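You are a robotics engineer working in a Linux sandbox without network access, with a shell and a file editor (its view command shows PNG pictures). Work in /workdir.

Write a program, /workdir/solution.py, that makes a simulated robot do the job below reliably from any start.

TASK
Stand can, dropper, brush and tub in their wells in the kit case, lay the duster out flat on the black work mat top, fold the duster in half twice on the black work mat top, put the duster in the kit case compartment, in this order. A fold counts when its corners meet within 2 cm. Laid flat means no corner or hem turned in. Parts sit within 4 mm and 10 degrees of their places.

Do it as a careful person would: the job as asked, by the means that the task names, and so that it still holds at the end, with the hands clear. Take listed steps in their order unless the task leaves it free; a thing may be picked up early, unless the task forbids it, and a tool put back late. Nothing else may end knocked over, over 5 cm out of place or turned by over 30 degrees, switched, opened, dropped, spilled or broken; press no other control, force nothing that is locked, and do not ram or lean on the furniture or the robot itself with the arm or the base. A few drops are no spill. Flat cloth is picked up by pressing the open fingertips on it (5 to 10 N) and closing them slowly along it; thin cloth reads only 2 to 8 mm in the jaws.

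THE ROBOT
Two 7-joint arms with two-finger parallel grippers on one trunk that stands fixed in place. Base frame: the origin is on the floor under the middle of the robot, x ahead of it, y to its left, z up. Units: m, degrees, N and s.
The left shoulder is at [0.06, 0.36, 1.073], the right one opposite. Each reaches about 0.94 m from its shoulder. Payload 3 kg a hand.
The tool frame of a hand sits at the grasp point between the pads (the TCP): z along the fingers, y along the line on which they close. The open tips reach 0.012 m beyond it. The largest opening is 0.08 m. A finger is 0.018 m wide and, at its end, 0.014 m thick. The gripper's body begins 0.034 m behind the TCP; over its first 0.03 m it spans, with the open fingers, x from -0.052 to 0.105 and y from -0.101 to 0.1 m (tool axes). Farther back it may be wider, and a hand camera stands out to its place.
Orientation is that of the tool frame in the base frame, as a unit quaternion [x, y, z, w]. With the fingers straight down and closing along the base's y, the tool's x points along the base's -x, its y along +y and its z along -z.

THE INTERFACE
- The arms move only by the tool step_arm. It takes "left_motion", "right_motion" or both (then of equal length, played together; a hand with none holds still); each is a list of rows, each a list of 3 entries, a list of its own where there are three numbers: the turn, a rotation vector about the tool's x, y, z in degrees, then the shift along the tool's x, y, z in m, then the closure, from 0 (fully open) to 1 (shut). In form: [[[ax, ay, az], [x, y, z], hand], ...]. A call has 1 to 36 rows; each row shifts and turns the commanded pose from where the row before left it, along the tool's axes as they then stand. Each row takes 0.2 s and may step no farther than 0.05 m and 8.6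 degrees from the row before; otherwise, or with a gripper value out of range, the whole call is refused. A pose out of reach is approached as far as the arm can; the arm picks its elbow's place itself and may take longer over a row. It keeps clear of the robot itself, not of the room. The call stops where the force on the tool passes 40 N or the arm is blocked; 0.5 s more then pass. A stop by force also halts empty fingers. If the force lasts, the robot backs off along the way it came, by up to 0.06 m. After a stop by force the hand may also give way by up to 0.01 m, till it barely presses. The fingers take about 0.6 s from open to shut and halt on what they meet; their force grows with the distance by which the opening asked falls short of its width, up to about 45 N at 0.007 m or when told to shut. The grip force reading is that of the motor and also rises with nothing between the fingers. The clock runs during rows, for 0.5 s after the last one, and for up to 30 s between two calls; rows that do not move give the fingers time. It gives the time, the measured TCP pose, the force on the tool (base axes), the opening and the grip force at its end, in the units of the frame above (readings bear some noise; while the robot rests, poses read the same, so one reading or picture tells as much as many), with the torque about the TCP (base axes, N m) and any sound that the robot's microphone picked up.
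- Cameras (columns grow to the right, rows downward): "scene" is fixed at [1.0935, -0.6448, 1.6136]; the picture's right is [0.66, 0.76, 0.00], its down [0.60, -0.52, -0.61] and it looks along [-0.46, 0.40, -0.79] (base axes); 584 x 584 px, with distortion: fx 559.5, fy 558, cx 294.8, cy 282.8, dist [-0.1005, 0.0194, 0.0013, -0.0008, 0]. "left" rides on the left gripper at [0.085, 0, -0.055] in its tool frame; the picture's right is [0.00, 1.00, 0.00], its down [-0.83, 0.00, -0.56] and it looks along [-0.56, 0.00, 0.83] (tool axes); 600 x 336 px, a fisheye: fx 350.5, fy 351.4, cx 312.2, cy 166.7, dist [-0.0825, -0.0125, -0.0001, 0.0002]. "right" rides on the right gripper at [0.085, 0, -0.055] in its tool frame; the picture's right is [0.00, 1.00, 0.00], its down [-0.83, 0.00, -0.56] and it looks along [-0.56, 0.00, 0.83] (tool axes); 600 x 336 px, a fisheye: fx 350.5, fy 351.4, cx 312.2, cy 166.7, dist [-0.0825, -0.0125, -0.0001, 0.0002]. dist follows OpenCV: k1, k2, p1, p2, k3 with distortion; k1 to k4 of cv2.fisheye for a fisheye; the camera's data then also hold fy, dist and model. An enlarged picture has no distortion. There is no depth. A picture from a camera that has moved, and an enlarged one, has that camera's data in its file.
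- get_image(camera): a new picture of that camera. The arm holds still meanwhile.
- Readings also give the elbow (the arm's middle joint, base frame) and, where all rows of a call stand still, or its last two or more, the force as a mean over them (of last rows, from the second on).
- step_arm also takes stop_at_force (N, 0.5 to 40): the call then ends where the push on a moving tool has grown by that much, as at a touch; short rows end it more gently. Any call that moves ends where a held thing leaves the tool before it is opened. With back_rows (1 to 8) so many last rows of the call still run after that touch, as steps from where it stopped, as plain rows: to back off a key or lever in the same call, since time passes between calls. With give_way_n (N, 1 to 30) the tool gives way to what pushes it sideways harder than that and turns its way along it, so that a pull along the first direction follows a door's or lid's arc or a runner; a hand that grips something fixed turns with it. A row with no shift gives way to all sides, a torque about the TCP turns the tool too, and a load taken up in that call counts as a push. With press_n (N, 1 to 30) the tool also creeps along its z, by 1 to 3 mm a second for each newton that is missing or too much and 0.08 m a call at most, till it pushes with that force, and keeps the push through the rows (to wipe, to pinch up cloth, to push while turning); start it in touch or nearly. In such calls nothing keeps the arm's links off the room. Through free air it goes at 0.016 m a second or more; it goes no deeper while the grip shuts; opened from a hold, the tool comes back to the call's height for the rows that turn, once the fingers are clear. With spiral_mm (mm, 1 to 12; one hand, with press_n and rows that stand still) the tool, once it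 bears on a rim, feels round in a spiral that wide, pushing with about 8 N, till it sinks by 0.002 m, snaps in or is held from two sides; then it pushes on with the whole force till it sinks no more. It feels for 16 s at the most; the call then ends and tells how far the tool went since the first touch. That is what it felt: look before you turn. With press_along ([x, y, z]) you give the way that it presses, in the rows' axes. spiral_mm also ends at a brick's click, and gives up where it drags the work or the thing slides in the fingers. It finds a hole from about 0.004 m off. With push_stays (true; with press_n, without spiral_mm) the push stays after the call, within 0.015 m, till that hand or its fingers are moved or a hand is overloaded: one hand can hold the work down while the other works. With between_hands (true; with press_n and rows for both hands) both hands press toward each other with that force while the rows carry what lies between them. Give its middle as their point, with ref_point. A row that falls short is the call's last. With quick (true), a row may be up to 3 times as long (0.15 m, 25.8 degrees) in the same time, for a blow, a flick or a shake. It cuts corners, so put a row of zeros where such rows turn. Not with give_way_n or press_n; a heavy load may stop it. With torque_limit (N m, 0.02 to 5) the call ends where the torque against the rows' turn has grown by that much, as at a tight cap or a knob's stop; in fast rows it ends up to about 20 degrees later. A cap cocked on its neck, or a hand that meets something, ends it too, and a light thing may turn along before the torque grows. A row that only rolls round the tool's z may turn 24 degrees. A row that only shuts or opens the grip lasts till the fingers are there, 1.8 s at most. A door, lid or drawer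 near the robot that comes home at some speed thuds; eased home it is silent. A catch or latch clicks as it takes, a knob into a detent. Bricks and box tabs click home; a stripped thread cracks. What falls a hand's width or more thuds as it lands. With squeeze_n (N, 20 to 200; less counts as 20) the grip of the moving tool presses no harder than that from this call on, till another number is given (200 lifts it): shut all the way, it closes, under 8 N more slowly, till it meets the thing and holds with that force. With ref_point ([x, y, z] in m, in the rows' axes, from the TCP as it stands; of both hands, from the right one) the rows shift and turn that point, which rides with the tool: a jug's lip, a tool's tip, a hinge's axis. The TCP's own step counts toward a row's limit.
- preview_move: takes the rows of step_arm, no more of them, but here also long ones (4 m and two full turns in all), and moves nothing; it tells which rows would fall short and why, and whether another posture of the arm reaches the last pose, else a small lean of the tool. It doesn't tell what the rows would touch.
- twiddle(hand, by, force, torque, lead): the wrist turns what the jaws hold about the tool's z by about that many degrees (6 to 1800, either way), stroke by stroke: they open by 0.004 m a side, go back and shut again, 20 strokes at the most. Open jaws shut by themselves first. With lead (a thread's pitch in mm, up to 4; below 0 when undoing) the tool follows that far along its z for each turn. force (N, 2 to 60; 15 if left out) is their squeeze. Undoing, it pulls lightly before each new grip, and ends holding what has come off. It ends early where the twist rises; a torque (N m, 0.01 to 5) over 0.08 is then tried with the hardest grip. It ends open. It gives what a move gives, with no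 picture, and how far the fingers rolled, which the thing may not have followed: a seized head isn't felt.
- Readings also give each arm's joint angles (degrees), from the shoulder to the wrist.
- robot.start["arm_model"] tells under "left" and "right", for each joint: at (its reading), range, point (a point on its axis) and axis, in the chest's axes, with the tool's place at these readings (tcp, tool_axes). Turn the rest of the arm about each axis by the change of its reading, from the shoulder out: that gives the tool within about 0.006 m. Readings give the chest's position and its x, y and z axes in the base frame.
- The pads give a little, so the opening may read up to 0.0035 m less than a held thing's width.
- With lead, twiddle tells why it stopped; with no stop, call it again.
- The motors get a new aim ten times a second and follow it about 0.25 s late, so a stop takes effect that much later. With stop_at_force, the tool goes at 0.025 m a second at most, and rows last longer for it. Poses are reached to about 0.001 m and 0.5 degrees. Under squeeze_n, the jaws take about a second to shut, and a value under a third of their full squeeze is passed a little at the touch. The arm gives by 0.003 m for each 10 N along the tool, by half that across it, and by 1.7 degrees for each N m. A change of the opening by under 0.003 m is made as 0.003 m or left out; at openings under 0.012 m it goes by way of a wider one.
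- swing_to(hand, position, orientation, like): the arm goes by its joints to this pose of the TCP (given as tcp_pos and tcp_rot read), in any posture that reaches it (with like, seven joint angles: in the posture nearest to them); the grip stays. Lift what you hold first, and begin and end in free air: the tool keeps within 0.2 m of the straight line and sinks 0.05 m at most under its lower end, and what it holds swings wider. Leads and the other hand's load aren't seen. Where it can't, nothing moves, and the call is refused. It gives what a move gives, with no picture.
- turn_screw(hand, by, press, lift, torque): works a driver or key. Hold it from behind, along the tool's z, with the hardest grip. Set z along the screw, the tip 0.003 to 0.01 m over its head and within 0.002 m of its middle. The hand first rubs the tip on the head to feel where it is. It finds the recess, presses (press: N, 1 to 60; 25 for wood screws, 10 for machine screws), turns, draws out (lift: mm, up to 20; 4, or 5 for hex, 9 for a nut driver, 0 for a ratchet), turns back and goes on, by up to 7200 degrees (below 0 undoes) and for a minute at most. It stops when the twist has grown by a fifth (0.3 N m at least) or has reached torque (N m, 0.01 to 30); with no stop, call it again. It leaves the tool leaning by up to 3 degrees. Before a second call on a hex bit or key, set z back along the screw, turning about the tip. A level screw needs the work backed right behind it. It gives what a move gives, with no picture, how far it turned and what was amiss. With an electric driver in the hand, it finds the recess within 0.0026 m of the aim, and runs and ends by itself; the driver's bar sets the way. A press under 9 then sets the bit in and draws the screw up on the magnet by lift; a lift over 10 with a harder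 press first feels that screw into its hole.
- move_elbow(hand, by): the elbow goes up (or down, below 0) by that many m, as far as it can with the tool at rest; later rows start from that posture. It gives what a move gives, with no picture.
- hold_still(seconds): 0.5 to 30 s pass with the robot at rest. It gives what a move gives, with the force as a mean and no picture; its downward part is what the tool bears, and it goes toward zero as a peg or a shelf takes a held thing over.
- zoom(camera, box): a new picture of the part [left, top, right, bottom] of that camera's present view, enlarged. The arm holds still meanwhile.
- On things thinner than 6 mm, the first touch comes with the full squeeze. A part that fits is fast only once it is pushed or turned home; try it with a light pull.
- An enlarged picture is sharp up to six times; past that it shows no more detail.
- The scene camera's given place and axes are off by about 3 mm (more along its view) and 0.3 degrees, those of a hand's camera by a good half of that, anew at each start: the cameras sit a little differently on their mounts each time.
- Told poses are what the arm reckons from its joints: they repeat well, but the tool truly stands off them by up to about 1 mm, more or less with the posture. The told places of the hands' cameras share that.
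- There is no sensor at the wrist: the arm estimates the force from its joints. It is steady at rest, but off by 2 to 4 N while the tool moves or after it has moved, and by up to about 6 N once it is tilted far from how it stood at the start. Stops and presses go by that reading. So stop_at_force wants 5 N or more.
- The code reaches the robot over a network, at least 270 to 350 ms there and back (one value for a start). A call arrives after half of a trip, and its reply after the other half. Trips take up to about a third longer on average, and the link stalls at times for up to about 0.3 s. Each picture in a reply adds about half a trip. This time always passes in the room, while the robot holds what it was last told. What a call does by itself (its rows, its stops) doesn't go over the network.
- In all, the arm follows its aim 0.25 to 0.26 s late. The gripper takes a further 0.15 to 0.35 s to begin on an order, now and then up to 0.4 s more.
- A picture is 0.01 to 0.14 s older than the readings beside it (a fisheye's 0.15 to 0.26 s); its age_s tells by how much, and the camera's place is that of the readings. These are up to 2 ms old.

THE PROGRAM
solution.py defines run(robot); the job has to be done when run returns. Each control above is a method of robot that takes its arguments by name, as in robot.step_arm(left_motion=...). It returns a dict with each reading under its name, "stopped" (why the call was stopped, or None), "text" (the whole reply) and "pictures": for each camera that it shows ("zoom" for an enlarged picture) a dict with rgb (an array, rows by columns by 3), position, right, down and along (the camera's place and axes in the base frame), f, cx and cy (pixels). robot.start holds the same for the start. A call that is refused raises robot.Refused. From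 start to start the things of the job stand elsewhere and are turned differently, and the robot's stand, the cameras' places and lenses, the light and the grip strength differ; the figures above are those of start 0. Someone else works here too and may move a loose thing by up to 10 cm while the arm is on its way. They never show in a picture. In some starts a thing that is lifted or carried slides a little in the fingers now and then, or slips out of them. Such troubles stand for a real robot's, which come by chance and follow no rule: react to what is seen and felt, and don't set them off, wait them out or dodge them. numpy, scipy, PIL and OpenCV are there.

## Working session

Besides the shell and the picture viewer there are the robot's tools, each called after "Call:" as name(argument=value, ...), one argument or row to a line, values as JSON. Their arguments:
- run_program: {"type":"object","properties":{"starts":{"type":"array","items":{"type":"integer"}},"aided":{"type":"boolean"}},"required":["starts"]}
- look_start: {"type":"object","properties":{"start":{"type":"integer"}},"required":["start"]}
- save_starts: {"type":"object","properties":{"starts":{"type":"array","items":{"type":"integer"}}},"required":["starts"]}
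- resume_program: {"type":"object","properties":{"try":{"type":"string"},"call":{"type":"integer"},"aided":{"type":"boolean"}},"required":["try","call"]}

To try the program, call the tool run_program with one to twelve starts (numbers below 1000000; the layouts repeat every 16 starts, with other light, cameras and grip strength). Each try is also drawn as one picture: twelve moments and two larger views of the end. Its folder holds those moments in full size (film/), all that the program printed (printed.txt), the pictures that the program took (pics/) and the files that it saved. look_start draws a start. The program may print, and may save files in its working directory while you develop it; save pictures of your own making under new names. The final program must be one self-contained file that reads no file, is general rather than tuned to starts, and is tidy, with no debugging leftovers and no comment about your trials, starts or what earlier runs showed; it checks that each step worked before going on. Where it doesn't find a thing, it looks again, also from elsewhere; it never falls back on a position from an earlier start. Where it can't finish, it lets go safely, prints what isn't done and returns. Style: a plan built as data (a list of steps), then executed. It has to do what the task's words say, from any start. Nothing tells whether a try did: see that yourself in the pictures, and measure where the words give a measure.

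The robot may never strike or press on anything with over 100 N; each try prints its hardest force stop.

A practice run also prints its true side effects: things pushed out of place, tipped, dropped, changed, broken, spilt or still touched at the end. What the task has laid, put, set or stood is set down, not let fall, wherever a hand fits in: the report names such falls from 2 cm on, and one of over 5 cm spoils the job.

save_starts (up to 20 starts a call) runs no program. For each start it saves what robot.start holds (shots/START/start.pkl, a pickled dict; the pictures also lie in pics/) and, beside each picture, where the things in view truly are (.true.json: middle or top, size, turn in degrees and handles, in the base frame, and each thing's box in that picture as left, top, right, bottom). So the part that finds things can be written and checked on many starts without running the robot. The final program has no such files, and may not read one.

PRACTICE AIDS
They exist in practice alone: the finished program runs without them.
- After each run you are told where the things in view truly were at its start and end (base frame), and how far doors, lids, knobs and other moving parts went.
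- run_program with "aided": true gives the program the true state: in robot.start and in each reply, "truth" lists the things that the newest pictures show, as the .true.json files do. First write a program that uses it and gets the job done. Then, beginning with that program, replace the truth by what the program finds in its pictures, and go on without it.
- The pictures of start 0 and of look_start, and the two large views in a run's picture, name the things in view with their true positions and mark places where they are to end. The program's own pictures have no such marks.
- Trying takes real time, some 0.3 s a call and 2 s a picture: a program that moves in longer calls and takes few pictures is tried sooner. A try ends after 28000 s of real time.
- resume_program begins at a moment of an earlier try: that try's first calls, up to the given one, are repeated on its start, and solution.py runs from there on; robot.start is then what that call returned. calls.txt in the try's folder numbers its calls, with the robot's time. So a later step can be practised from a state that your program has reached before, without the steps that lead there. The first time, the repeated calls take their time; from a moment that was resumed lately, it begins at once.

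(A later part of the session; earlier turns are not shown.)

```bash
cd /workdir; cat src/40_parts.py
```

```text
# ---------------------------------------------------------------- the bench

TRAVEL_Z = 0.93         # an empty hand passes over everything on the bench at this height
PARKED = {"left": Pose(np.array([0.45, 0.48, 1.05]), -45.0, opening=FULL_OPENING),
          "right": Pose(np.array([0.50, -0.45, 1.02]), 0.0, opening=FULL_OPENING)}


class Bench:
    """The robot at its bench, and where the case and the mat are."""

    def __init__(self, robot):
        self.arms = Arms(robot)
        self.eyes = Eyes(robot, self.arms)
        self.case = self.mat = None

    def way_to(self, hand, pose):
        """The way of an empty hand to a pose, over everything."""
        return [end.raised_to(TRAVEL_Z) for end in (self.arms.pose[hand], pose) if end.at[2] < TRAVEL_Z] + [pose]

    def travel(self, hand, pose):
        self.arms.move({hand: self.way_to(hand, pose)}, step=0.048)

    def overviews(self):
        """Pictures of the whole bench, from one place after another."""
        yield View(self.eyes.first["scene"])
        for hand in SHOULDERS:
            self.travel(hand, PARKED[hand].shifted([-0.15, 0, 0]))
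        yield self.eyes.look("scene")
        for y in (-0.5, -0.15):
            self.travel("right", looking_at([0.75, y, TABLE_Z], 0.5, 0))
            yield self.eyes.look("right")

    def get_bearings(self):
        """Find the mat and the case, and seat the right hand's camera by the wells."""
        self.case = self.mat = None
        for view in self.overviews():
            self.case, self.mat = self.case or find_case(view), self.mat or find_mat(view)
            if self.case and self.mat:
                break
        else:
            raise Trouble("the mat or the case is not to be seen")
        self.travel("left", PARKED["left"])
        views = []
        for yaw, tilt, distance in ((90, 20, 0.28), (0, 0, 0.30), (0, 15, 0.22), (-90, 20, 0.26)):
            middle = self.case.to_base(0, 0, CASE_BLOCK_Z)
            self.travel("right", looking_at(middle, distance, yaw, (tilt, 0)))
            views.append(self.eyes.zoom("right", middle, 0.11 if views else 0.13))
            if len(views) == 1:
                self.case = find_case(views[0]) or self.case
        self.case, mount, on_rim = fit_wells(views, self.case)
        if on_rim < 0.6:
            raise Trouble("the wells are not where they seemed to be")
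        self.eyes.mount["right"] = mount

    def look_at_case(self):
        """Find the case anew from above; returns the picture."""
        for distance, radius in ((0.45, 0.2), (0.6, 0.3)):
            middle = self.case.to_base(*np.mean(CASE_OUTLINE, 0), CASE_RIM_Z)
            self.travel("right", looking_at(middle, distance, 0))
            view = self.eyes.zoom("right", middle, radius)
            case = follow_case(view, self.case)
            if case:
                self.case = case
                return view
        raise Trouble("the case is not to be seen")

    def ground(self, around, reach):
        """Points of whatever a thing may rest on near a place."""
        points = grid(np.subtract(around[:2], reach), np.add(around[:2], reach), 0.0015, TABLE_Z).reshape(-1, 3)
        points[np.abs(self.mat.from_base(points)).max(1) < MAT_SIDE / 2, 2] = MAT_Z
        for box, z in ((CASE_OUTLINE, CASE_FLOOR_Z), (CASE_BLOCK, CASE_BLOCK_Z)):
            points[within(self.case.from_base(points), box), 2] = z
        return points


# ---------------------------------------------------------------- standing the parts in their wells

LOOK_Z = 0.862          # no point of a hand is lower than this while it looks at a part
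WELL_DEPTH = CASE_BLOCK_Z - CASE_FLOOR_Z
LOOKOUTS = ((-0.05, 0.16, -90, 12), (-0.05, 0.16, 90, 12), (-0.05, 0.0, 0, 10), (-0.05, 0.42, 0, 10),
            (0.15, 0.1, 0, 25), (-0.05, -0.2, 0, 10))       # x and y in the case's frame, the hand's yaw and tilt
TAPS = [radius * heading(a) for radius, step in ((0, 360), (0.0015, 60), (0.003, 40)) for a in range(0, 360, step)]


def grip_point(part, foot, axis):
    """Where the jaws take a part: by its top, but with the fingertips clear of the table."""
    point = foot + axis * part.grip_height
    return np.r_[point[:2], max(point[2], MAT_Z + 0.017)]


def grips(part, foot, axis, tilt, opening):
    """The poses that hold a part, the fingers tilted that much against its axis."""
    toward = np.degrees(np.arctan2(axis[1], axis[0]))
    for azimuth in range(-100, 131, 10) if stands(axis) else [a for a in (toward, toward + 360) if -150 < a < 215]:
        pose = Pose(grip_point(part, foot, axis), azimuth, tilt * heading(azimuth)[:2], opening)
        yield pose if stands(axis) else pose.tipped(UP, axis)


def backed_off(pose):
    """The pose drawn back along the fingers till the whole hand is above the tallest part."""
    lowest = clearance(pose, np.zeros((0, 3))) + MAT_Z
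    return pose.shifted(pose.pointing * max(LOOK_Z - lowest, 0.045) / pose.pointing[2])


def rate_grip(pose, obstacles):
    """How good a grip pose is: room around the hand on its way in counts most."""
    if pose.pointing[2] > -0.5 or min(reach_left("right", end) for end in (pose, backed_off(pose))) < 0:
        return -1.0
    room = min(clearance(pose.toward(backed_off(pose), share), obstacles) for share in (0, 0.3, 0.6))
    return min(room, 0.012) + 0.1 * min(reach_left("right", pose), 0.02) - 0.00001 * abs(pose.yaw - 15)


class Parts:
    """Finds the parts and stands them in their wells with the right hand."""

    def __init__(self, bench):
        self.bench, self.arms, self.eyes = bench, bench.arms, bench.eyes
        self.spots = {}         # foot and axis of each part
        self.seated = []
        self.unsure = set()     # parts that may have fallen over
        self.hold = None        # foot and axis, in the tool frame, of the part in the hand

    def well(self, part):
        return self.bench.case.to_base(0, part.well_y, CASE_FLOOR_Z)

    def loose(self):
        return [part for part in PARTS if part not in self.seated]

    def obstacles(self, but):
        spots = {**self.spots, **{part: (self.well(part), UP) for part in self.seated}}
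        return np.concatenate([case_skin(self.bench.case)]
                              + [part_skin(part, *spot) for part, spot in spots.items() if part is not but])

    def note(self, view, parts, around, reach):
        """Note those of the parts that a picture shows near a place, and return them."""
        ground, found = self.bench.ground(around, reach), []
        for part in parts:
            known = self.spots.get(part)
            spot = (find_fallen_part if known is None and part in self.unsure else find_part)(view, part, ground)
            if spot:
                found.append(part)
                if known is None or np.linalg.norm(spot[0] - known[0]) > 0.008:
                    self.spots[part] = spot
        return found

    def survey(self, wanted):
        """Look from several sides till all loose parts are found, and farther off till the wanted one is."""
        self.spots = {}
        for k, (x, y, yaw, tilt) in enumerate(LOOKOUTS):
            middle = self.bench.case.to_base(x, y, TABLE_Z + 0.03)
            self.bench.travel("right", looking_at(middle, 0.42, yaw, tilt * heading(yaw)[:2]))
            for side in (-0.11, 0.11):
                missing = [part for part in self.loose() if part not in self.spots]
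                if not missing or k > 2 and wanted not in missing:
                    return
                self.note(self.eyes.zoom("right", middle + side * heading(yaw + 90), 0.19), missing, middle, 0.35)
            if len(self.spots) == len(self.loose()):
                return
        if wanted not in self.spots:
            self.unsure.add(wanted)
            raise Trouble(f"the {wanted.name} is not to be seen")

    def goals(self, part):
        """Where to take a part: to its well; else to the mat, standing or at least lying more handily."""
        rest = self.bench.mat.to_base(-0.02, -0.04, MAT_Z)
        return [(self.well(part), UP), (rest, UP), (rest + part.radius * UP, heading(130))]

    def plan_grip(self, part):
        """The pose that takes a part, the one that puts it down with that grip, and its foot and axis there; or None."""
        obstacles = self.obstacles(part)
        for goal in self.goals(part):
            options = []
            for tilt in (0, 10, 20, 25, 30, 38) if stands(goal[1]) else (90, 75):
                picks, places = (sorted(((rate_grip(pose, obstacles), pose) for pose in
                                         grips(part, *spot, tilt, part.grip_width + slack)), key=lambda rated: -rated[0])[:3]
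                                 for spot, slack in ((self.spots[part], 0.018), (goal, 0.008)))
                options += [(min(a, b) + 0.2 * (a + b) - 0.00004 * tilt, pick, place)
                            for a, pick in picks for b, place in places if a > 0.001 and b > 0.002]
            for _, pick, place in sorted(options, key=lambda option: -option[0])[:12]:
                way = [*self.bench.way_to("right", backed_off(pick)), pick, pick.shifted(0.07 * UP),
                       place.shifted(0.07 * UP), place, backed_off(place)]
                if self.arms.can_follow("right", way):
                    return pick, place, goal
        return None

    def roll_clear(self, part):
        """Roll a lying part, under the shut fingertips, toward the side where it has more room."""
        obstacles = self.obstacles(part)
        foot, axis = self.spots.pop(part)
        middle, across = foot + axis * part.height * 0.35, unit(np.cross(UP, axis))
        side = max((across, -across), key=lambda way: cKDTree(obstacles).query(middle + 0.035 * way)[0])

        def rating(pose):
            return min(rate_grip(pose.shifted(way * side), obstacles) for way in (0, 0.036))

        pose = max((Pose(middle + (part.radius + 0.012) * UP - 0.008 * side, yaw) for yaw in range(-130, 200, 10)), key=rating)
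        if rating(pose) < 0.003:
            raise Trouble(f"there is no room to roll the {part.name}")
        self.bench.travel("right", backed_off(pose))
        self.arms.move({"right": [pose.shifted(0.008 * UP)]}, step=0.005, stop_at_force=7)
        self.arms.play({"right": [pose.shifted(-0.004 * UP)]}, step=0.002, stop_at_force=5)
        self.arms.play({"right": [self.arms.pose["right"].shifted(0.036 * side)]}, step=0.003, press_n=5)

    def look_at_lying(self, part):
        """Measure a part that seems to lie from close by, and from another side."""
        foot, axis = self.spots.pop(part)
        middle = foot + axis * part.height / 2
        self.bench.travel("right", looking_at(middle, 0.3, 0 if abs(axis[0]) < 0.7 else 70))
        self.note(self.eyes.zoom("right", middle, 0.1), [part], middle, 0.1)

    def look_from_grip(self, part, pick):
        """Measure a standing part from before its grip; returns the grip, or None if things are not as planned."""
        self.bench.travel("right", backed_off(pick))
        before = dict(self.spots)
        if part in self.note(self.eyes.look("right"), list(before), pick.at, 0.16):
            foot, axis = self.spots[part]
            view = self.eyes.zoom("right", foot + axis * part.height / 2, 0.65 * part.height)
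            for shift, lean in ((0.01, 0.01), (0.003, 0.05)):
                foot, axis, quality = fit_part(view, part, foot, axis, (shift, shift, 0.0005), lean)
            if quality > 0.5:
                self.spots[part] = (foot, axis)
                pick = replace(pick, at=grip_point(part, foot, axis))
                undisturbed = all(self.spots[other] is spot for other, spot in before.items() if other is not part)
                roomy = undisturbed or rate_grip(pick, self.obstacles(part)) > 0.004
                return pick if roomy and np.linalg.norm(foot - before[part][0]) < 0.012 else None
            self.unsure.add(part)
        del self.spots[part]
        return None

    def line_up(self, part):
        """Find a part and bring the hand before it; returns what `plan_grip` does."""
        for _ in range(5):
            if part not in self.spots:
                self.survey(part)
            if not stands(self.spots[part][1]):
                self.look_at_lying(part)
            if part not in self.spots:
                continue
            plan = self.plan_grip(part)
            if stands(self.spots[part][1]):
                if plan is None:
                    del self.spots[part]
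                    raise Trouble(f"there is no room to take the {part.name}")
                pick = self.look_from_grip(part, plan[0])
                if pick:
                    return pick, *plan[1:]
            elif plan:
                self.bench.travel("right", backed_off(plan[0]))
                return plan
            else:
                self.roll_clear(part)
        raise Trouble(f"the {part.name} cannot be made out")

    def held(self, pose, hold):
        """Foot and axis, in the base frame, of a part that a hand at a pose holds."""
        return pose.at + pose.turn.apply(hold[0]), pose.turn.apply(hold[1])

    def measure_held(self, part, hold):
        """The foot and axis of the held part in the tool frame, starting from an earlier measure; None if unseen."""
        pose = self.arms.pose["right"]
        foot, axis = self.held(pose, hold)
        view = self.eyes.zoom("right", foot + axis * part.grip_height * 0.45, 0.6 * part.grip_height + 0.015)
        fits = [fit_part(view, part, foot - axis * sunk, axis, (0.004, 0.004, 0.006), 0.1, (0, part.grip_height - 0.012))
                for sunk in (0, 0.005, 0.01, -0.005)]
        foot, axis, quality = max(fits, key=lambda fit: fit[2])
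        return pose.turn.inv().apply([foot - pose.at, axis]) if quality > 0.5 else None

    def take(self, part, pick):
        """Grip a part. Returns by how much the camera misjudges its foot and axis in the jaws."""
        arms = self.arms
        foot, axis = self.spots.pop(part)
        self.unsure.add(part)
        arms.move({"right": [pick.toward(backed_off(pick), 0.75)]}, step=0.02)
        arms.move({"right": [pick]}, step=0.005, stop_at_force=7)
        arms.move({"right": [pick.opened(0)]})
        if abs(arms.width("right") - part.grip_width) > 0.007:
            raise Trouble(f"the {part.name} is not in the jaws")
        pose = arms.pose["right"]
        self.hold = pose.turn.inv().apply([foot - pose.at, axis])
        self.hold[0, 1] = -self.hold[1, 1] * part.grip_height       # the jaws centre it
        seen = self.measure_held(part, self.hold)
        return np.zeros((2, 3)) if seen is None else seen - self.hold

    def carry(self, part, goal):
        """Carry the part in the hand to a pose, no higher than needed: straight, or round the wells."""
        start, obstacles = self.arms.pose["right"], self.obstacles(part)
        nearest, aside = cKDTree(obstacles), -0.07 * heading(self.bench.case.yaw)

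        def clear(way):
            poses = [a.toward(b, share) for a, b in zip(way, way[1:]) for share in np.linspace(0, 1, 13)]
            skin = np.concatenate([part_skin(part, *self.held(pose, self.hold)) for pose in poses])
            return skin[:, 2].min() > MAT_Z + 0.012 and nearest.query(skin)[0].min() > 0.014 and all(
                clearance(pose, obstacles) > 0.012 for pose in poses)

        ways = ([pose.raised_to(z) for pose in (start, *via, goal)]
                for z in np.arange(max(start.at[2], goal.at[2]), 1.0, 0.01)
                for via in ([], [goal.shifted(aside)], [start.shifted(aside), goal.shifted(aside)]))
        way = next(filter(clear, ways), [start.raised_to(1.0), goal.raised_to(1.0)])
        self.arms.move({"right": [*way, goal]}, step=0.03)

    def seat(self, foot, axis):
        """The pose, turned as little as may be, that brings the held part to a foot and an axis."""
        pose = self.arms.pose["right"]
        pose = pose.tipped(pose.turn.apply(self.hold[1]), axis)
        return replace(pose, at=foot - pose.turn.apply(self.hold[0]))

    def refit_case(self, view):
        """Follow a small shift of the case by the rims of its empty wells; tells whether they were found."""
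        known = self.bench.case
        for shift, enough in [(np.zeros(3), 0.3)] + [(0.009 * heading(a), 0.55) for a in range(0, 360, 60)]:
            case, _, on_rim = fit_wells([view], replace(known, origin=known.origin + shift[:2]), self.loose(),
                                        self.eyes.mount["right"])
            if on_rim > enough and abs(case.yaw - known.yaw) < 4:
                self.bench.case = case
                return True
        return False

    def tap_into_well(self, seat):
        """Let the held part down to its seat; where it meets the rim, try again a little to the side."""
        arms = self.arms
        arms.move({"right": [seat.shifted((WELL_DEPTH + 0.02) * UP)]}, step=0.02)
        for offset in TAPS:
            aim, now = seat.shifted(offset), arms.pose["right"]
            over = aim.shifted((WELL_DEPTH + 0.006) * UP)
            arms.move({"right": [now.raised_to(max(over.at[2], now.at[2])), over]}, step=0.02)
            if not arms.play({"right": [aim.shifted((WELL_DEPTH - 0.009) * UP)]}, step=0.002, stop_at_force=7):
                arms.play({"right": [aim.shifted(-0.006 * UP)]}, step=0.003, stop_at_force=7)
            if arms.pose["right"].at[2] < seat.at[2] + 0.009:
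                return True
        arms.move({"right": [seat.shifted((WELL_DEPTH + 0.035) * UP)]})
        return False

    def lower_into_well(self, part, misjudged):
        """Line the held part up with its well by sight, and let it down till it stands on the well's floor."""
        seen = self.measure_held(part, self.hold + misjudged)
        if seen is not None and (np.linalg.norm(seen - misjudged - self.hold, axis=1) > (0.003, 0.04)).any():
            self.hold = seen - misjudged        # it has slid in the jaws
        view = self.eyes.look("right")
        in_sight = view.shows([self.well(other) + WELL_DEPTH * UP for other in self.loose() if other is not part] or
                              [self.well(part) + WELL_DEPTH * UP], border=25).mean()
        if not self.refit_case(view) and in_sight > 0.6:
            raise Trouble("the wells are not where they were")
        if not self.tap_into_well(self.seat(self.well(part), UP)):
            raise Trouble(f"the {part.name} does not go into its well")

    def set_down(self, part, place, goal):
        """Carry the held part to the mat and lower it there."""
        self.carry(part, place.shifted(0.02 * UP))
        self.arms.play({"right": [self.seat(*goal).shifted(rise * UP) for rise in (0.015, -0.008)]},
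                       step=0.002, stop_at_force=6)
        self.let_go()
        self.spots[part] = goal

    def let_go(self):
        self.hold = None
        opened = self.arms.pose["right"].opened(self.arms.width("right") + 0.01)
        self.arms.move({"right": [opened]})
        self.arms.play({"right": [backed_off(opened)]}, step=0.015)

    def check_wells(self):
        """Look at the row of wells and note which parts sit in theirs."""
        middle = self.bench.case.to_base(0, 0, CASE_BLOCK_Z + 0.03)
        self.bench.travel("right", looking_at(middle, 0.27, self.bench.case.yaw, (15, 0)))
        view = self.eyes.zoom("right", middle, 0.12)
        empty = [part for part in PARTS if not fills_well(view, part, self.well(part))]
        self.seated = [part for part in PARTS if part not in empty]
        if empty:
            self.refit_case(view)
        self.seated = [part for part in self.seated if sits_at(view, part, self.well(part))]

    def stand(self, part):
        """Take a part and stand it in its well, by way of the mat where no grip suits both ends."""
        for _ in range(4):
            pick, place, goal = self.line_up(part)
            misjudged = self.take(part, pick)
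            if np.allclose(goal[0], self.well(part)):
                self.carry(part, place.opened(0).shifted(0.06 * UP))
                self.lower_into_well(part, misjudged)
                self.let_go()
                self.check_wells()
                return
            self.set_down(part, place.opened(0), goal)

    def recover(self, part):
        """After a mishap: set down what the hand still holds, and find the case again."""
        self.arms.read(self.arms.robot.hold_still(seconds=1.0))
        pose = self.arms.pose["right"]
        if self.hold is not None and self.arms.width("right") > 0.005:
            axis, rest = self.held(pose, self.hold)[1], self.goals(part)[1][0]
            goal = (rest, UP) if axis[2] > 0.5 else (rest + part.radius * UP, unit(axis * [1, 1, 0]))
            self.set_down(part, self.seat(*goal), goal)
        else:
            self.let_go()
        self.bench.look_at_case()
        self.check_wells()
```

```bash
cd /workdir; cat dev/xlib.py dev/devtools.py dev/x_w1.py dev/x_parts.py dev/x_l1.py dev/lg.sh dev/tops.py dev/mock.py
```

```text
LAYOUT = {677:0,773:1,912:2,933:3,896:4,881:5,936:6,898:7,843:8,809:9,740:10,803:11,794:12,882:13,806:14,836:15}
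def layout():
    x = round(TRUTH['spray can']['centre'][0]*1000)
    return LAYOUT[min(LAYOUT, key=lambda k: abs(k-x))]
def dus(tag=''):
    t = TRUTH['duster']; log('   DUSTER', tag, t['own_corners'], 'open', t['lies_open'], 'top', t['top_z'], {k: v for k, v in t.items() if k not in ('own_corners', 'lies_open', 'top_z', 'name', 'corners', 'centre')} or '')
    return np.array(t['own_corners'])
def snap(b, tag, cams=('left', 'right'), P=None, r=0.2):
    for c in cams:
        if c == 'scene': b.eyes.zoom('scene', np.r_[b.mat.origin, 0.76] if P is None else P, r)
        else: b.eyes.look(c)
    return dus(tag)
def P3(*v): return np.array(v, float)
def still(arms, poses, rows, **kw):
    """poses: {hand: [Pose...]} played one row each"""
    return arms.play(poses, step=0.05, **kw)
def pinch(arms, hands, force=7, shift=None):
    ways = {}
    n = max(int((arms.pose[h].opening - 0.008) / 0.0045) for h in hands)
    for h in hands:
        p = arms.pose[h]; m = int((p.opening - 0.008) / 0.0045)
        ws = [p.opening]*(4 + n - m) + list(np.linspace(p.opening, 0.008, m + 1)[1:]) + [0, 0]
        ways[h] = [p.opened(w).shifted(np.zeros(3) if shift is None else shift[h] * (p.opening - w) / 2) for w in ws]
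    return arms.play(ways, press_n=force)
def up(arms, z, **kw): arms.play({h: [p.raised_to(z)] for h, p in arms.pose.items()}, **kw)
def drag(b, C, D, z=0.7535):
    ways = {}
    for h, c, d, s in (('left', C[0], D[0], -1), ('right', C[1], D[1], 1)):
        p = Pose(np.r_[c[:2] + [0.006, s*0.012], z], s*90, (0,0), 0.0)
        ways[h] = [p.raised_to(0.80), p.raised_to(0.77), p.raised_to(0.76), p, p] + [p.shifted(np.r_[d[:2], 0]*k/5) for k in range(1, 6)] + [p.shifted(np.r_[d[:2], 0])]
    b.arms.play(ways)
    up(b.arms, 0.85)
def square(b, C, extra=0.003):
    mid = (C[2][1] + C[3][1]) / 2
    return [P3(min(C[3][0] - 0.266 - extra, C[0][0]), mid + 0.134, 0) - C[0], P3(min(C[2][0] - 0.266 - extra, C[1][0]), mid - 0.134, 0) - C[1]]
def corner_grips(C, d, gap, lap, lean=0, side=0.010):
    a = np.radians(d); G = {}
    for h, c, s in (('left', C[0], -1), ('right', C[1], 1)):
        inward = P3(np.cos(a), s*np.sin(a), 0)
        sd = {0: P3(0, s*side, 0), 90: P3(side, 0, 0), 45: P3(0,0,0)}[d]
        G[h] = Pose(np.r_[c[:2], 0.7575] + sd + inward*(lap+gap/2), {0: s*90, 45: -s*45, 90: 0}[d], lean*inward[:2], gap)
    return G
def fresh(b):
    M = np.array(TRUTH['black work mat top']['top'][:2]); b.mat = Frame(M, 0); b.case = Frame(M + [0.069, -0.372], 0)
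F0 = [559.5, 512.4, 515.4, 471.2, 498.4, 717.9, 553.0, 416.1, 553.6, 522.0, 675.0, 435.9, 475.6, 443.7, 708.1, 487.0]
def group(robot):
    return int(abs(robot.start['pictures']['scene']['f'] - F0[layout()]) > 0.01)
def dish_to_mat(b, near=0.07, away=False):
    arms = b.arms; C = np.array(TRUTH['duster']['own_corners']); M = TRUTH['black work mat top']['top']
    L = Pose(np.r_[C[0][:2] + [0.008, -0.018], 0.764], -90, (0, 12), 0.026)
    R = Pose(np.r_[C[1][:2] + [0.034, 0.016], 0.762], 90, (0, 12), 0.035)
    arms.move({'left': [L.raised_to(0.95)], 'right': [R.raised_to(0.95).shifted([0,-0.03,0])]}, step=0.048)
    b.eyes.look('left'); C = dus('dish')
    L = replace(L, at=np.r_[C[0][:2] + [0.008, -0.018], 0.764]); R = replace(R, at=np.r_[C[1][:2] + [0.035, 0.016], 0.762])
    arms.move({'left': [L.raised_to(0.88), L.raised_to(0.784)], 'right': [R.raised_to(0.88).shifted([0,-0.02,0]), R.raised_to(0.782)]})
    arms.play({'left': [L], 'right': [R]}, step=0.01, stop_at_force=6)
    pinch(arms, ['left', 'right'])
    x0, yl = M[0]-0.168, M[1]+0.116; yr = yl-0.232
    def pair(x, z, pitch, w=0.0, dy=0): return Pose(P3(x0+x, yl+dy, z), -90, (pitch, 0), w), Pose(P3(x0+x, yr+dy, z), 90, (pitch, 0), w)
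    def go(pairs, **kw): return arms.move({'left': [p[0] for p in pairs], 'right': [p[1] for p in pairs]}, **kw)
    l, r = arms.pose['left'], arms.pose['right']
    go([(l.shifted([0.01,0,0.06]), r.shifted([0.01,0,0.06]))], step=0.02)
    if away:
        go([(Pose(P3(0.62, l.at[1]-0.03, 1.02), -90), Pose(P3(0.62, l.at[1]-0.23, 1.02), 90)), pair(0.01, 1.03, 0)], step=0.035)
        go([pair(0.02,0.995,0), pair(0.11,0.91,10), pair(0.19,0.845,25), pair(0.25,0.795,30)], step=0.025)
        arms.play({h: [p.opened(0.04), p.opened(0.04), p.opened(0.04).shifted([0.0,0,0.08])] for h, p in arms.pose.items()})
        return top(b, 'released')
    go([(Pose(P3(0.62, l.at[1]-0.03, 1.0), -90), Pose(P3(0.62, l.at[1]-0.23, 1.0), 90)), pair(0.29, 1.03, 35)], step=0.035)
    go([pair(0.29,0.985,35), pair(0.21,0.90,20), pair(0.135,0.84,0), pair(near-0.005,0.79,-15)], step=0.025)
    go([pair(near-0.01,0.775,-15), pair(near,0.762,0)], step=0.01)
    arms.play({h: [p.opened(0.03).shifted([-0.01,0,0])] for h, p in arms.pose.items()}, step=0.003)
    up(arms, 0.85)
    return snap(b, 'released', ('right',))

def parts(b):
    try:
        b.get_bearings()
        for p in PARTS:
            log('=====', p.name)
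            b.stand_part(p)
    except Exception as e:
        log(traceback.format_exc()); print('FAIL', repr(e))
        raise
    log('===== cloth')
    b.travel('right', b.arms.pose['right'].raised_to(0.95))
def grab(b, G, inward, force=7):
    b.arms.play({h: [g.raised_to(max(0.84, b.arms.pose[h].at[2])), g.raised_to(0.80), g.raised_to(g.at[2] + 0.012), g] for h, g in G.items()})
    pinch(b.arms, list(G), force, inward)
    return {h: b.arms.pose[h] for h in G}
def near_corners(b, C, gap, lap):
    inward = {'left': heading(-45), 'right': heading(45)}
    G = {h: Pose(np.r_[c[:2], 0.7575] + inward[h]*(lap+gap/2), y, (0,0), gap) for h, c, y in (('left', C[0], -135), ('right', C[1], 135))}
    return grab(b, G, inward)
def release(b, outward, w, sweep):
    ways = {}
    for h, o in outward.items():
        p = b.arms.pose[h]
        ways[h] = [p.opened(w*k/4).shifted(o*w*k/8) for k in (1,2,3,4)]
        p = ways[h][-1]
        ways[h] += [p] + [p.shifted(o*sweep*k/4) for k in (1,2,3,4)] + [p.shifted(o*sweep + UP*0.025), p.shifted(o*sweep + UP*0.1)]
    b.arms.play(ways)
FS = {4: 498.4, 8: 553.6, 20: 517.8, 24: 476.8, 36: 520.2, 40: 489.1, 52: 513.9, 56: 558.2}
def which(robot): return min(FS, key=lambda s: abs(FS[s] - robot.start['pictures']['scene']['f']))
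def grab2(b, make, tries=3):
    """make(C, k) -> ({hand: pose}, {hand: inward}); retries the hands that come up empty"""
    arms = b.arms; todo = None
    for k in range(tries):
        G, inward = make(by_place(np.array(TRUTH['duster']['own_corners'])), k)
        todo = list(G) if todo is None else todo
        arms.play({h: [G[h].raised_to(max(0.80, min(0.93, arms.pose[h].at[2]))), G[h].raised_to(0.80), G[h].raised_to(G[h].at[2] + 0.012), G[h]] for h in todo})
        pinch(arms, todo, 7, inward)
        todo = [h for h in todo if arms.width(h) < 0.0008]
        if not todo: return {h: arms.pose[h] for h in G}
        print('empty', todo, k)
        arms.play({h: [arms.pose[h].raised_to(0.80)] for h in todo}); snap(b, 'empty', todo)
    raise Trouble('pinch')

def top(b, tag, P=None):
    P = np.r_[b.mat.origin, MAT_Z] if P is None else P
    arms = b.arms; R = looking_at(P - [0.04,0,0], 0.5, 0)
    arms.play({'left': [arms.pose['left'].raised_to(max(0.9, arms.pose['left'].at[2])), Pose(P3(0.55, 0.2, 0.98), -90, opening=0.03)], 'right': [arms.pose['right'].raised_to(max(0.9, arms.pose['right'].at[2])), R]}, step=0.048)
    b.eyes.zoom('right', P, 0.2)
    C = dus(tag); log('   sides', np.linalg.norm(C - np.roll(C, -1, 0), axis=1))
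    return C
def by_place(C):
    """corners ordered near-left, near-right, far-right, far-left"""
    return np.array([C[np.argmax(C[:, :2] @ d)] for d in ((-1,1), (-1,-1), (1,-1), (1,1))])
def reachable(hand, pose, margin=0.012):
    """lean the fingers away from the shoulder, about their tips, till the pose is in reach"""
    tip = pose.at + 0.012*pose.pointing; away = unit((tip - SHOULDERS[hand])[:2])
    for extra in range(0, 80, 2):
        p = replace(pose, lean=np.add(pose.lean, extra*away)); p = replace(p, at=tip - 0.012*p.pointing)
        if reach_left(hand, p) >= margin: break
    return p

def wg(b, hs): return '/'.join(f"{b.arms.width(h)*1e3:.1f}@{b.arms.reply[h+'_gripper_force']:.0f}" for h in hs)
def watch(D):
    H = D.hands; pinch0 = H.pinch; D.notes = []
    def pinch(nips, *a, **k):
        try: pinch0(nips, *a, **k)
        finally: D.notes.append(wg(D.bench, nips))
    H.pinch = pinch
def say(D, *a): print(*a, *D.notes); D.notes.clear()
def mm(v): return str((np.array(v)*1000).round().astype(int).tolist()).replace(' ', '')
def maxd(C): return round(max(np.linalg.norm(p-q) for p in C for q in C)*1000)
import os
RNG = np.random.default_rng(int.from_bytes(os.urandom(4), 'little'))


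# ======== dev only
import time, traceback, pickle
_LOG = open('log.txt', 'w')
np.set_printoptions(precision=4, suppress=True, linewidth=200)
def log(*a):
    print(*[round(x, 4) if isinstance(x, float) else x for x in a], file=_LOG, flush=True)
TRUTH = {}
_NAMES = {'can': 'spray can', 'dropper': 'oil dropper', 'brush': 'dusting brush', 'tub': 'swab tub'}
class Spy:
    def __init__(s, robot):
        s._r = robot; s.start = dict(robot.start); s.Refused = robot.Refused; s.n = 0; s.t0 = time.time()
        if not s.start.get('pictures') or len(s.start['pictures']) < 3:
            s.start['pictures'] = {}
            for c in ('scene', 'left', 'right'):
                r = robot.get_image(camera=c); s._t(r); s.start['pictures'][c] = r['pictures'][c]
        s._t(robot.start)
    def _t(s, r):
        for t in r.get('truth', []) or []: TRUTH[t['name']] = t
    def __getattr__(s, name):
        f = getattr(s._r, name)
        def g(**kw):
            r = f(**kw); s.n += 1; s._t(r)
            o = ','.join(f"{k[0]}{len(v)}" if k.endswith('motion') else f'{k}={v}' for k, v in kw.items())
            if name == 'step_arm':
                log(f"#{s.n} t={r['clock']} real={time.time()-s.t0:.0f}", o, 'STOP ' + str(r['stopped']).replace('the force on the tool changed by as much as was asked; the commanded pose now lies on the row\'s line, as far along as the tool got', 'touch').replace('stopped in ', '') if r['stopped'] else '', r.get('sound', ''),
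                    *[f"| {h[0]} {r[h+'_tcp_pos']} F{r[h+'_wrist_force']} w{r[h+'_width']} g{r[h+'_gripper_force']}" for h in ('left', 'right') if h + '_motion' in kw])
                extra = {k: v for k, v in r.items() if k not in s._r.start and k not in ('truth', 'pictures', 'arm_model') and 'joints allow' not in k and 'stopped in' not in k and 'mean force' not in k}
                if extra: log('    extra', extra)
            else:
                log(f"#{s.n}", name, o, *[v for k, v in r.items() if 'fall short' in k])
            return r
        return g
def _wrap(name, show):
    f = globals()[name]
    def g(*a, **k):
        r = f(*a, **k)
        try: log('   ', name, *show(r, *a, **k))
        except Exception as e: log('   ', name, 'logfail', e)
        return r
    globals()[name] = g
def _vs(part, foot, axis):
    t = TRUTH.get(_NAMES[part.name])
    return '' if t is None else f"err {((foot + axis * part.height / 2 - t['centre']) * 1e3).round(1)} tilt {t.get('tilt')}"
_wrap('fit_part', lambda r, v, p, *a, **k: (p.name, r[0], np.degrees(r[1][:2]).round(1), round(r[2], 2), _vs(p, r[0], r[1])))
_wrap('find_part', lambda r, v, p, *a, **k: (p.name, *(r or ())))
_wrap('fills_well', lambda r, v, p, *a, **k: (p.name, r))
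_wrap('sits_at', lambda r, v, p, *a, **k: (p.name, r))
_wrap('follow_case', lambda r, *a, **k: (r,))
_wrap('fit_wells', lambda r, *a, **k: (r[0].origin, round(r[0].yaw, 2), round(r[2], 2)))
_wrap('find_case', lambda r, *a, **k: (r,))
_wrap('find_mat', lambda r, *a, **k: (r,))
_fw = fit_wells
def fit_wells(*a, **k):
    r = _fw(*a, **k)
    if len(a[0]) > 1: log('mount', list(map(float, r[1].round(6))))
    return r
def chain(b, D, stow=True, start=0):
    if start <= 0:
        o = find_duster(b.eyes.look('scene'), np.array([0.8,-0.2,0]), 0.7, 0.003)
        log('===== dish'); D.look(o.middle); dus('dish'); D.lift_from_dish(); D.lay_away()
    for k in range(4):
        log('===== pass 2'); D.look(); dus('away')
        try: D.lay_toward(); break
        except Trouble as e:
            log('TROUBLE', e); say(D, 'retry', str(e)[-40:])
            if max(b.arms.pose[h].at[2] for h in D.hands.held) > 0.8: raise
            D.hands.smooth_out({'left': heading(180-K['slant']), 'right': heading(180+K['slant'])}); K['lap'] += 0.004
    o = D.look(); own = dus('flat'); C = by_place(own); order = [int(np.argmin(np.linalg.norm(own-c, axis=1))) for c in C]
    Q = o.corners(); ci = [np.argmin(np.linalg.norm(o.rim-c,axis=1)) for c in Q]
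    say(D, 'flat', round(o.share, 3), mm(np.linalg.norm(C-np.roll(C,-1,0),axis=1)), o.angles()[ci].round()[:2])
    log('===== fold 1'); D.fold_once(); o = D.look(); C = dus('fold1')[order]; F = np.array([-heading(150), heading(60)]).T
    say(D, 'f1', mm((C[3]-C[0])@F), mm((C[2]-C[1])@F), round(o.share, 3))
    if stow: b.look_at_case()
    log('===== fold 2'); D.fold_again(); o = D.look(); C = dus('fold2')[order]; F = np.array([heading(60), heading(150)]).T
    say(D, 'f2', mm((C-C.mean(0))@F), maxd(C), round(o.share, 3))
    if not stow: return
    log('===== stow'); D.stow(); o = D.look(b.case.to_base(-0.1, 0, MAT_Z)); C = dus('end')[order]; F = np.array([heading(90), heading(180)]).T
    say(D, 'end', mm((C-C.mean(0))@F), maxd(C), round(o.share, 3), TRUTH['duster']['top_z'])
def run(robot):
    b = Bench(Spy(robot)); D = Duster(b); watch(D)
    try:
        if layout() % 2: K.update(slant=22, side=0.004, lap=0.014)
        if layout() > 6: K.update(lap3=0.008)
        if 'MOCK' in globals(): b.case = Frame(np.array([0.8,-0.517]), 0); b.mat = Frame(np.array([0.73,-0.145]), 0); b.look_at_case = lambda: 0
        else: do_parts(b)
        chain(b, D)
    except Exception as e:
        log(traceback.format_exc()); say(D, 'FAIL', repr(e)[:150])
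def do_parts(b, drop=None):
    P = Parts(b); b.get_bearings()
    if drop:
        carry = P.carry
        def bad(part, goal):
            if part.name in drop:
                share = drop.pop(part.name); s = b.arms.pose['right']
                b.arms.move({'right': [s.shifted(0.07*UP), s.shifted(0.07*UP).toward(goal, share)]})
                b.arms.play({'right': [b.arms.pose['right'].opened(0.08)]}); b.arms.move({'right': [b.arms.pose['right'].shifted(0.05*UP)]}); b.arms.move({'right': [b.arms.pose['right'].opened(0)]})
                raise Trouble('dropped on purpose')
            carry(part, goal)
        P.carry = bad
    bad_ = False
    for k in range(9):
        if not P.loose(): break
        p = P.loose()[0]
        log('=====', p.name, k)
        try:
            if bad_: P.recover(p)
            bad_ = True
            if P.loose():
                p = P.loose()[0]; n = len(P.seated); P.stand(p)
                bad_ = len(P.seated) <= n
                if bad_: print('not seated', p.name)
        except Trouble as e:
            log('TROUBLE', e); print('trouble', p.name, str(e)[-90:].replace('; the commanded pose is now the measured one', ''))
    else: raise Trouble('gave up')
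    print('parts ok')
    return P
def run(robot):
    b = Bench(Spy(robot)); D = Duster(b); watch(D); H = D.hands; A = b.arms; fresh(b); H.check_hold = lambda: None
    try:
        VS = [(0.04, 7), (0.06, 7), (0.04, 13), (0.06, 13)]; k0 = RNG.integers(4)
        for k in range(12):
            gap, f = VS[(k+k0) % 4]; s = [0.5, 0.3, 0.7][k % 3]
            o = D.look(); C0 = dus('before'); c = o.corners(330); toward = unit(c[2]-c[3]); across = np.cross(toward, UP)
            p = c[3] + s*(c[2]-c[3]); near = np.abs((o.rim-p)@toward) < 0.02; p = p + across*(((o.rim-p)@across)[near & ((o.rim-p)@across < 0.05)].max() + 0.018)
            N = {'right': nip('right', p, bearing(toward), 150, gap, 20*across[:2], TOUCH_Z+0.001)}
            H.pinch(N, force=f); b.eyes.look('right'); C1 = dus('pinched'); g = A.pose['right']
            A.play({'right': [g.shifted(0.035*UP)]}, step=0.012); b.eyes.look('right'); dus('lifted')
            say(D, gap, f, s, mm((C1-C0)@toward))
            A.play({'right': [g.shifted(0.002*UP)]}, step=0.012)
            H.press({'right': [g.opened(w) for w in [0,0,0,*np.arange(0.008, gap+0.012, 0.005)]]}, 7)
            A.play({'right': [A.pose['right'].shifted(z*UP) for z in (0.02, 0.1)]})
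    except Exception as e:
        log(traceback.format_exc()); say(D, 'FAIL', repr(e)[:150])
#!/bin/bash
# lg.sh run from-pattern [n]
sed -n "/$2/,\$p" /workdir/runs/$1/log.txt | grep -E '^#|DUSTER|=====|TROUBLE|extra' | grep -v ' zoom \|get_image' | sed 's/real=[0-9]* //; s/,press_along=\[[^]]*\]//; s/; the commanded pose is now the measured one//; s/0\.\([0-9]\)/.\1/g; s/, /,/g' | cut -c1-${W:-200} | head -n ${3:-100}
"""tops.py out cols size run... : rectified views of the mat from all hand-camera zooms of the runs"""
import sys, glob; sys.path.insert(0,'/workdir/dev')
from lib import *
out, cols, size = sys.argv[1], int(sys.argv[2]), int(sys.argv[3]); ims=[]
for r in sys.argv[4:]:
    for f in sorted(glob.glob(f'/workdir/runs/{r}/pics/*_zoom.png')) if not r.endswith('png') else [r]:
        c = load(f)
        if c['position'][2] > 1.45 or c['position'][2] < 1.05: continue
        v = View(c); mid = v.origin + v.axes[:,2]*(v.origin[2]-0.743)/-v.axes[2,2]
        P = grid(mid[:2]-0.19, mid[:2]+0.19, 0.38/size, 0.744)[::-1, ::-1]
        im = np.ascontiguousarray(v.sample(P).astype(np.uint8)); cv2.putText(im, f.split('/')[-3]+' '+f.split('/')[-1][:3], (4,14), 0, 0.45, (255,0,255)); ims.append(im)
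save(out, tile(ims, cols, size))
"""crude mock: no physics; catches coding slips. usage: mock.py START [func]"""
import sys, pickle, json, numpy as np, os
from scipy.spatial.transform import Rotation as Rot
os.chdir('/tmp')
s = sys.argv[1]; MOCK = True
class Robot:
    class Refused(Exception): pass
    def __init__(r):
        r.start = pickle.load(open(f'/workdir/shots/{s}/start.pkl','rb'))
        r.start['truth'] = json.load(open(f'/workdir/shots/{s}/pics/000_scene.true.json'))['things']
        r.now = {k: v for k, v in r.start.items() if k != 'pictures'}
    def step_arm(r, **kw):
        for h in ('left', 'right'):
            rows = kw.get(h + '_motion')
            if rows is None: continue
            assert 1 <= len(rows) <= 36
            p, R = np.array(r.now[h+'_tcp_pos']), Rot.from_quat(r.now[h+'_tcp_rot'])
            for a, d, c in rows:
                assert np.linalg.norm(a) <= 8.6 and np.linalg.norm(d) <= 0.05 and 0 <= c <= 1, (a, d, c)
                p = p + R.apply(d); R = R * Rot.from_rotvec(a, degrees=True)
            r.now.update({h+'_tcp_pos': p.round(4).tolist(), h+'_tcp_rot': R.as_quat().tolist(), h+'_width': max(0.003, 0.08*(1-c))})
        return dict(r.now)
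    def hold_still(r, **kw): return dict(r.now)
    def preview_move(r, **kw): return {}
    def get_image(r, camera): return {'pictures': {camera: r.start['pictures'][camera]}}
    def zoom(r, camera, box): return {'pictures': {'zoom': r.start['pictures'][camera]}}
exec(compile(open('/workdir/solution.py').read(), 'solution.py', 'exec'))
def find_duster(view, around, reach, step=0.001):
    C = np.array([[-1,1],[-1,-1],[1,-1],[1,1],[-1,1]])*0.132 + around[:2]
    return Outline(np.concatenate([np.linspace([*a, CLOTH_Z], [*b, CLOTH_Z], 264, endpoint=False) for a, b in zip(C, C[1:])]))
run(Robot())
```

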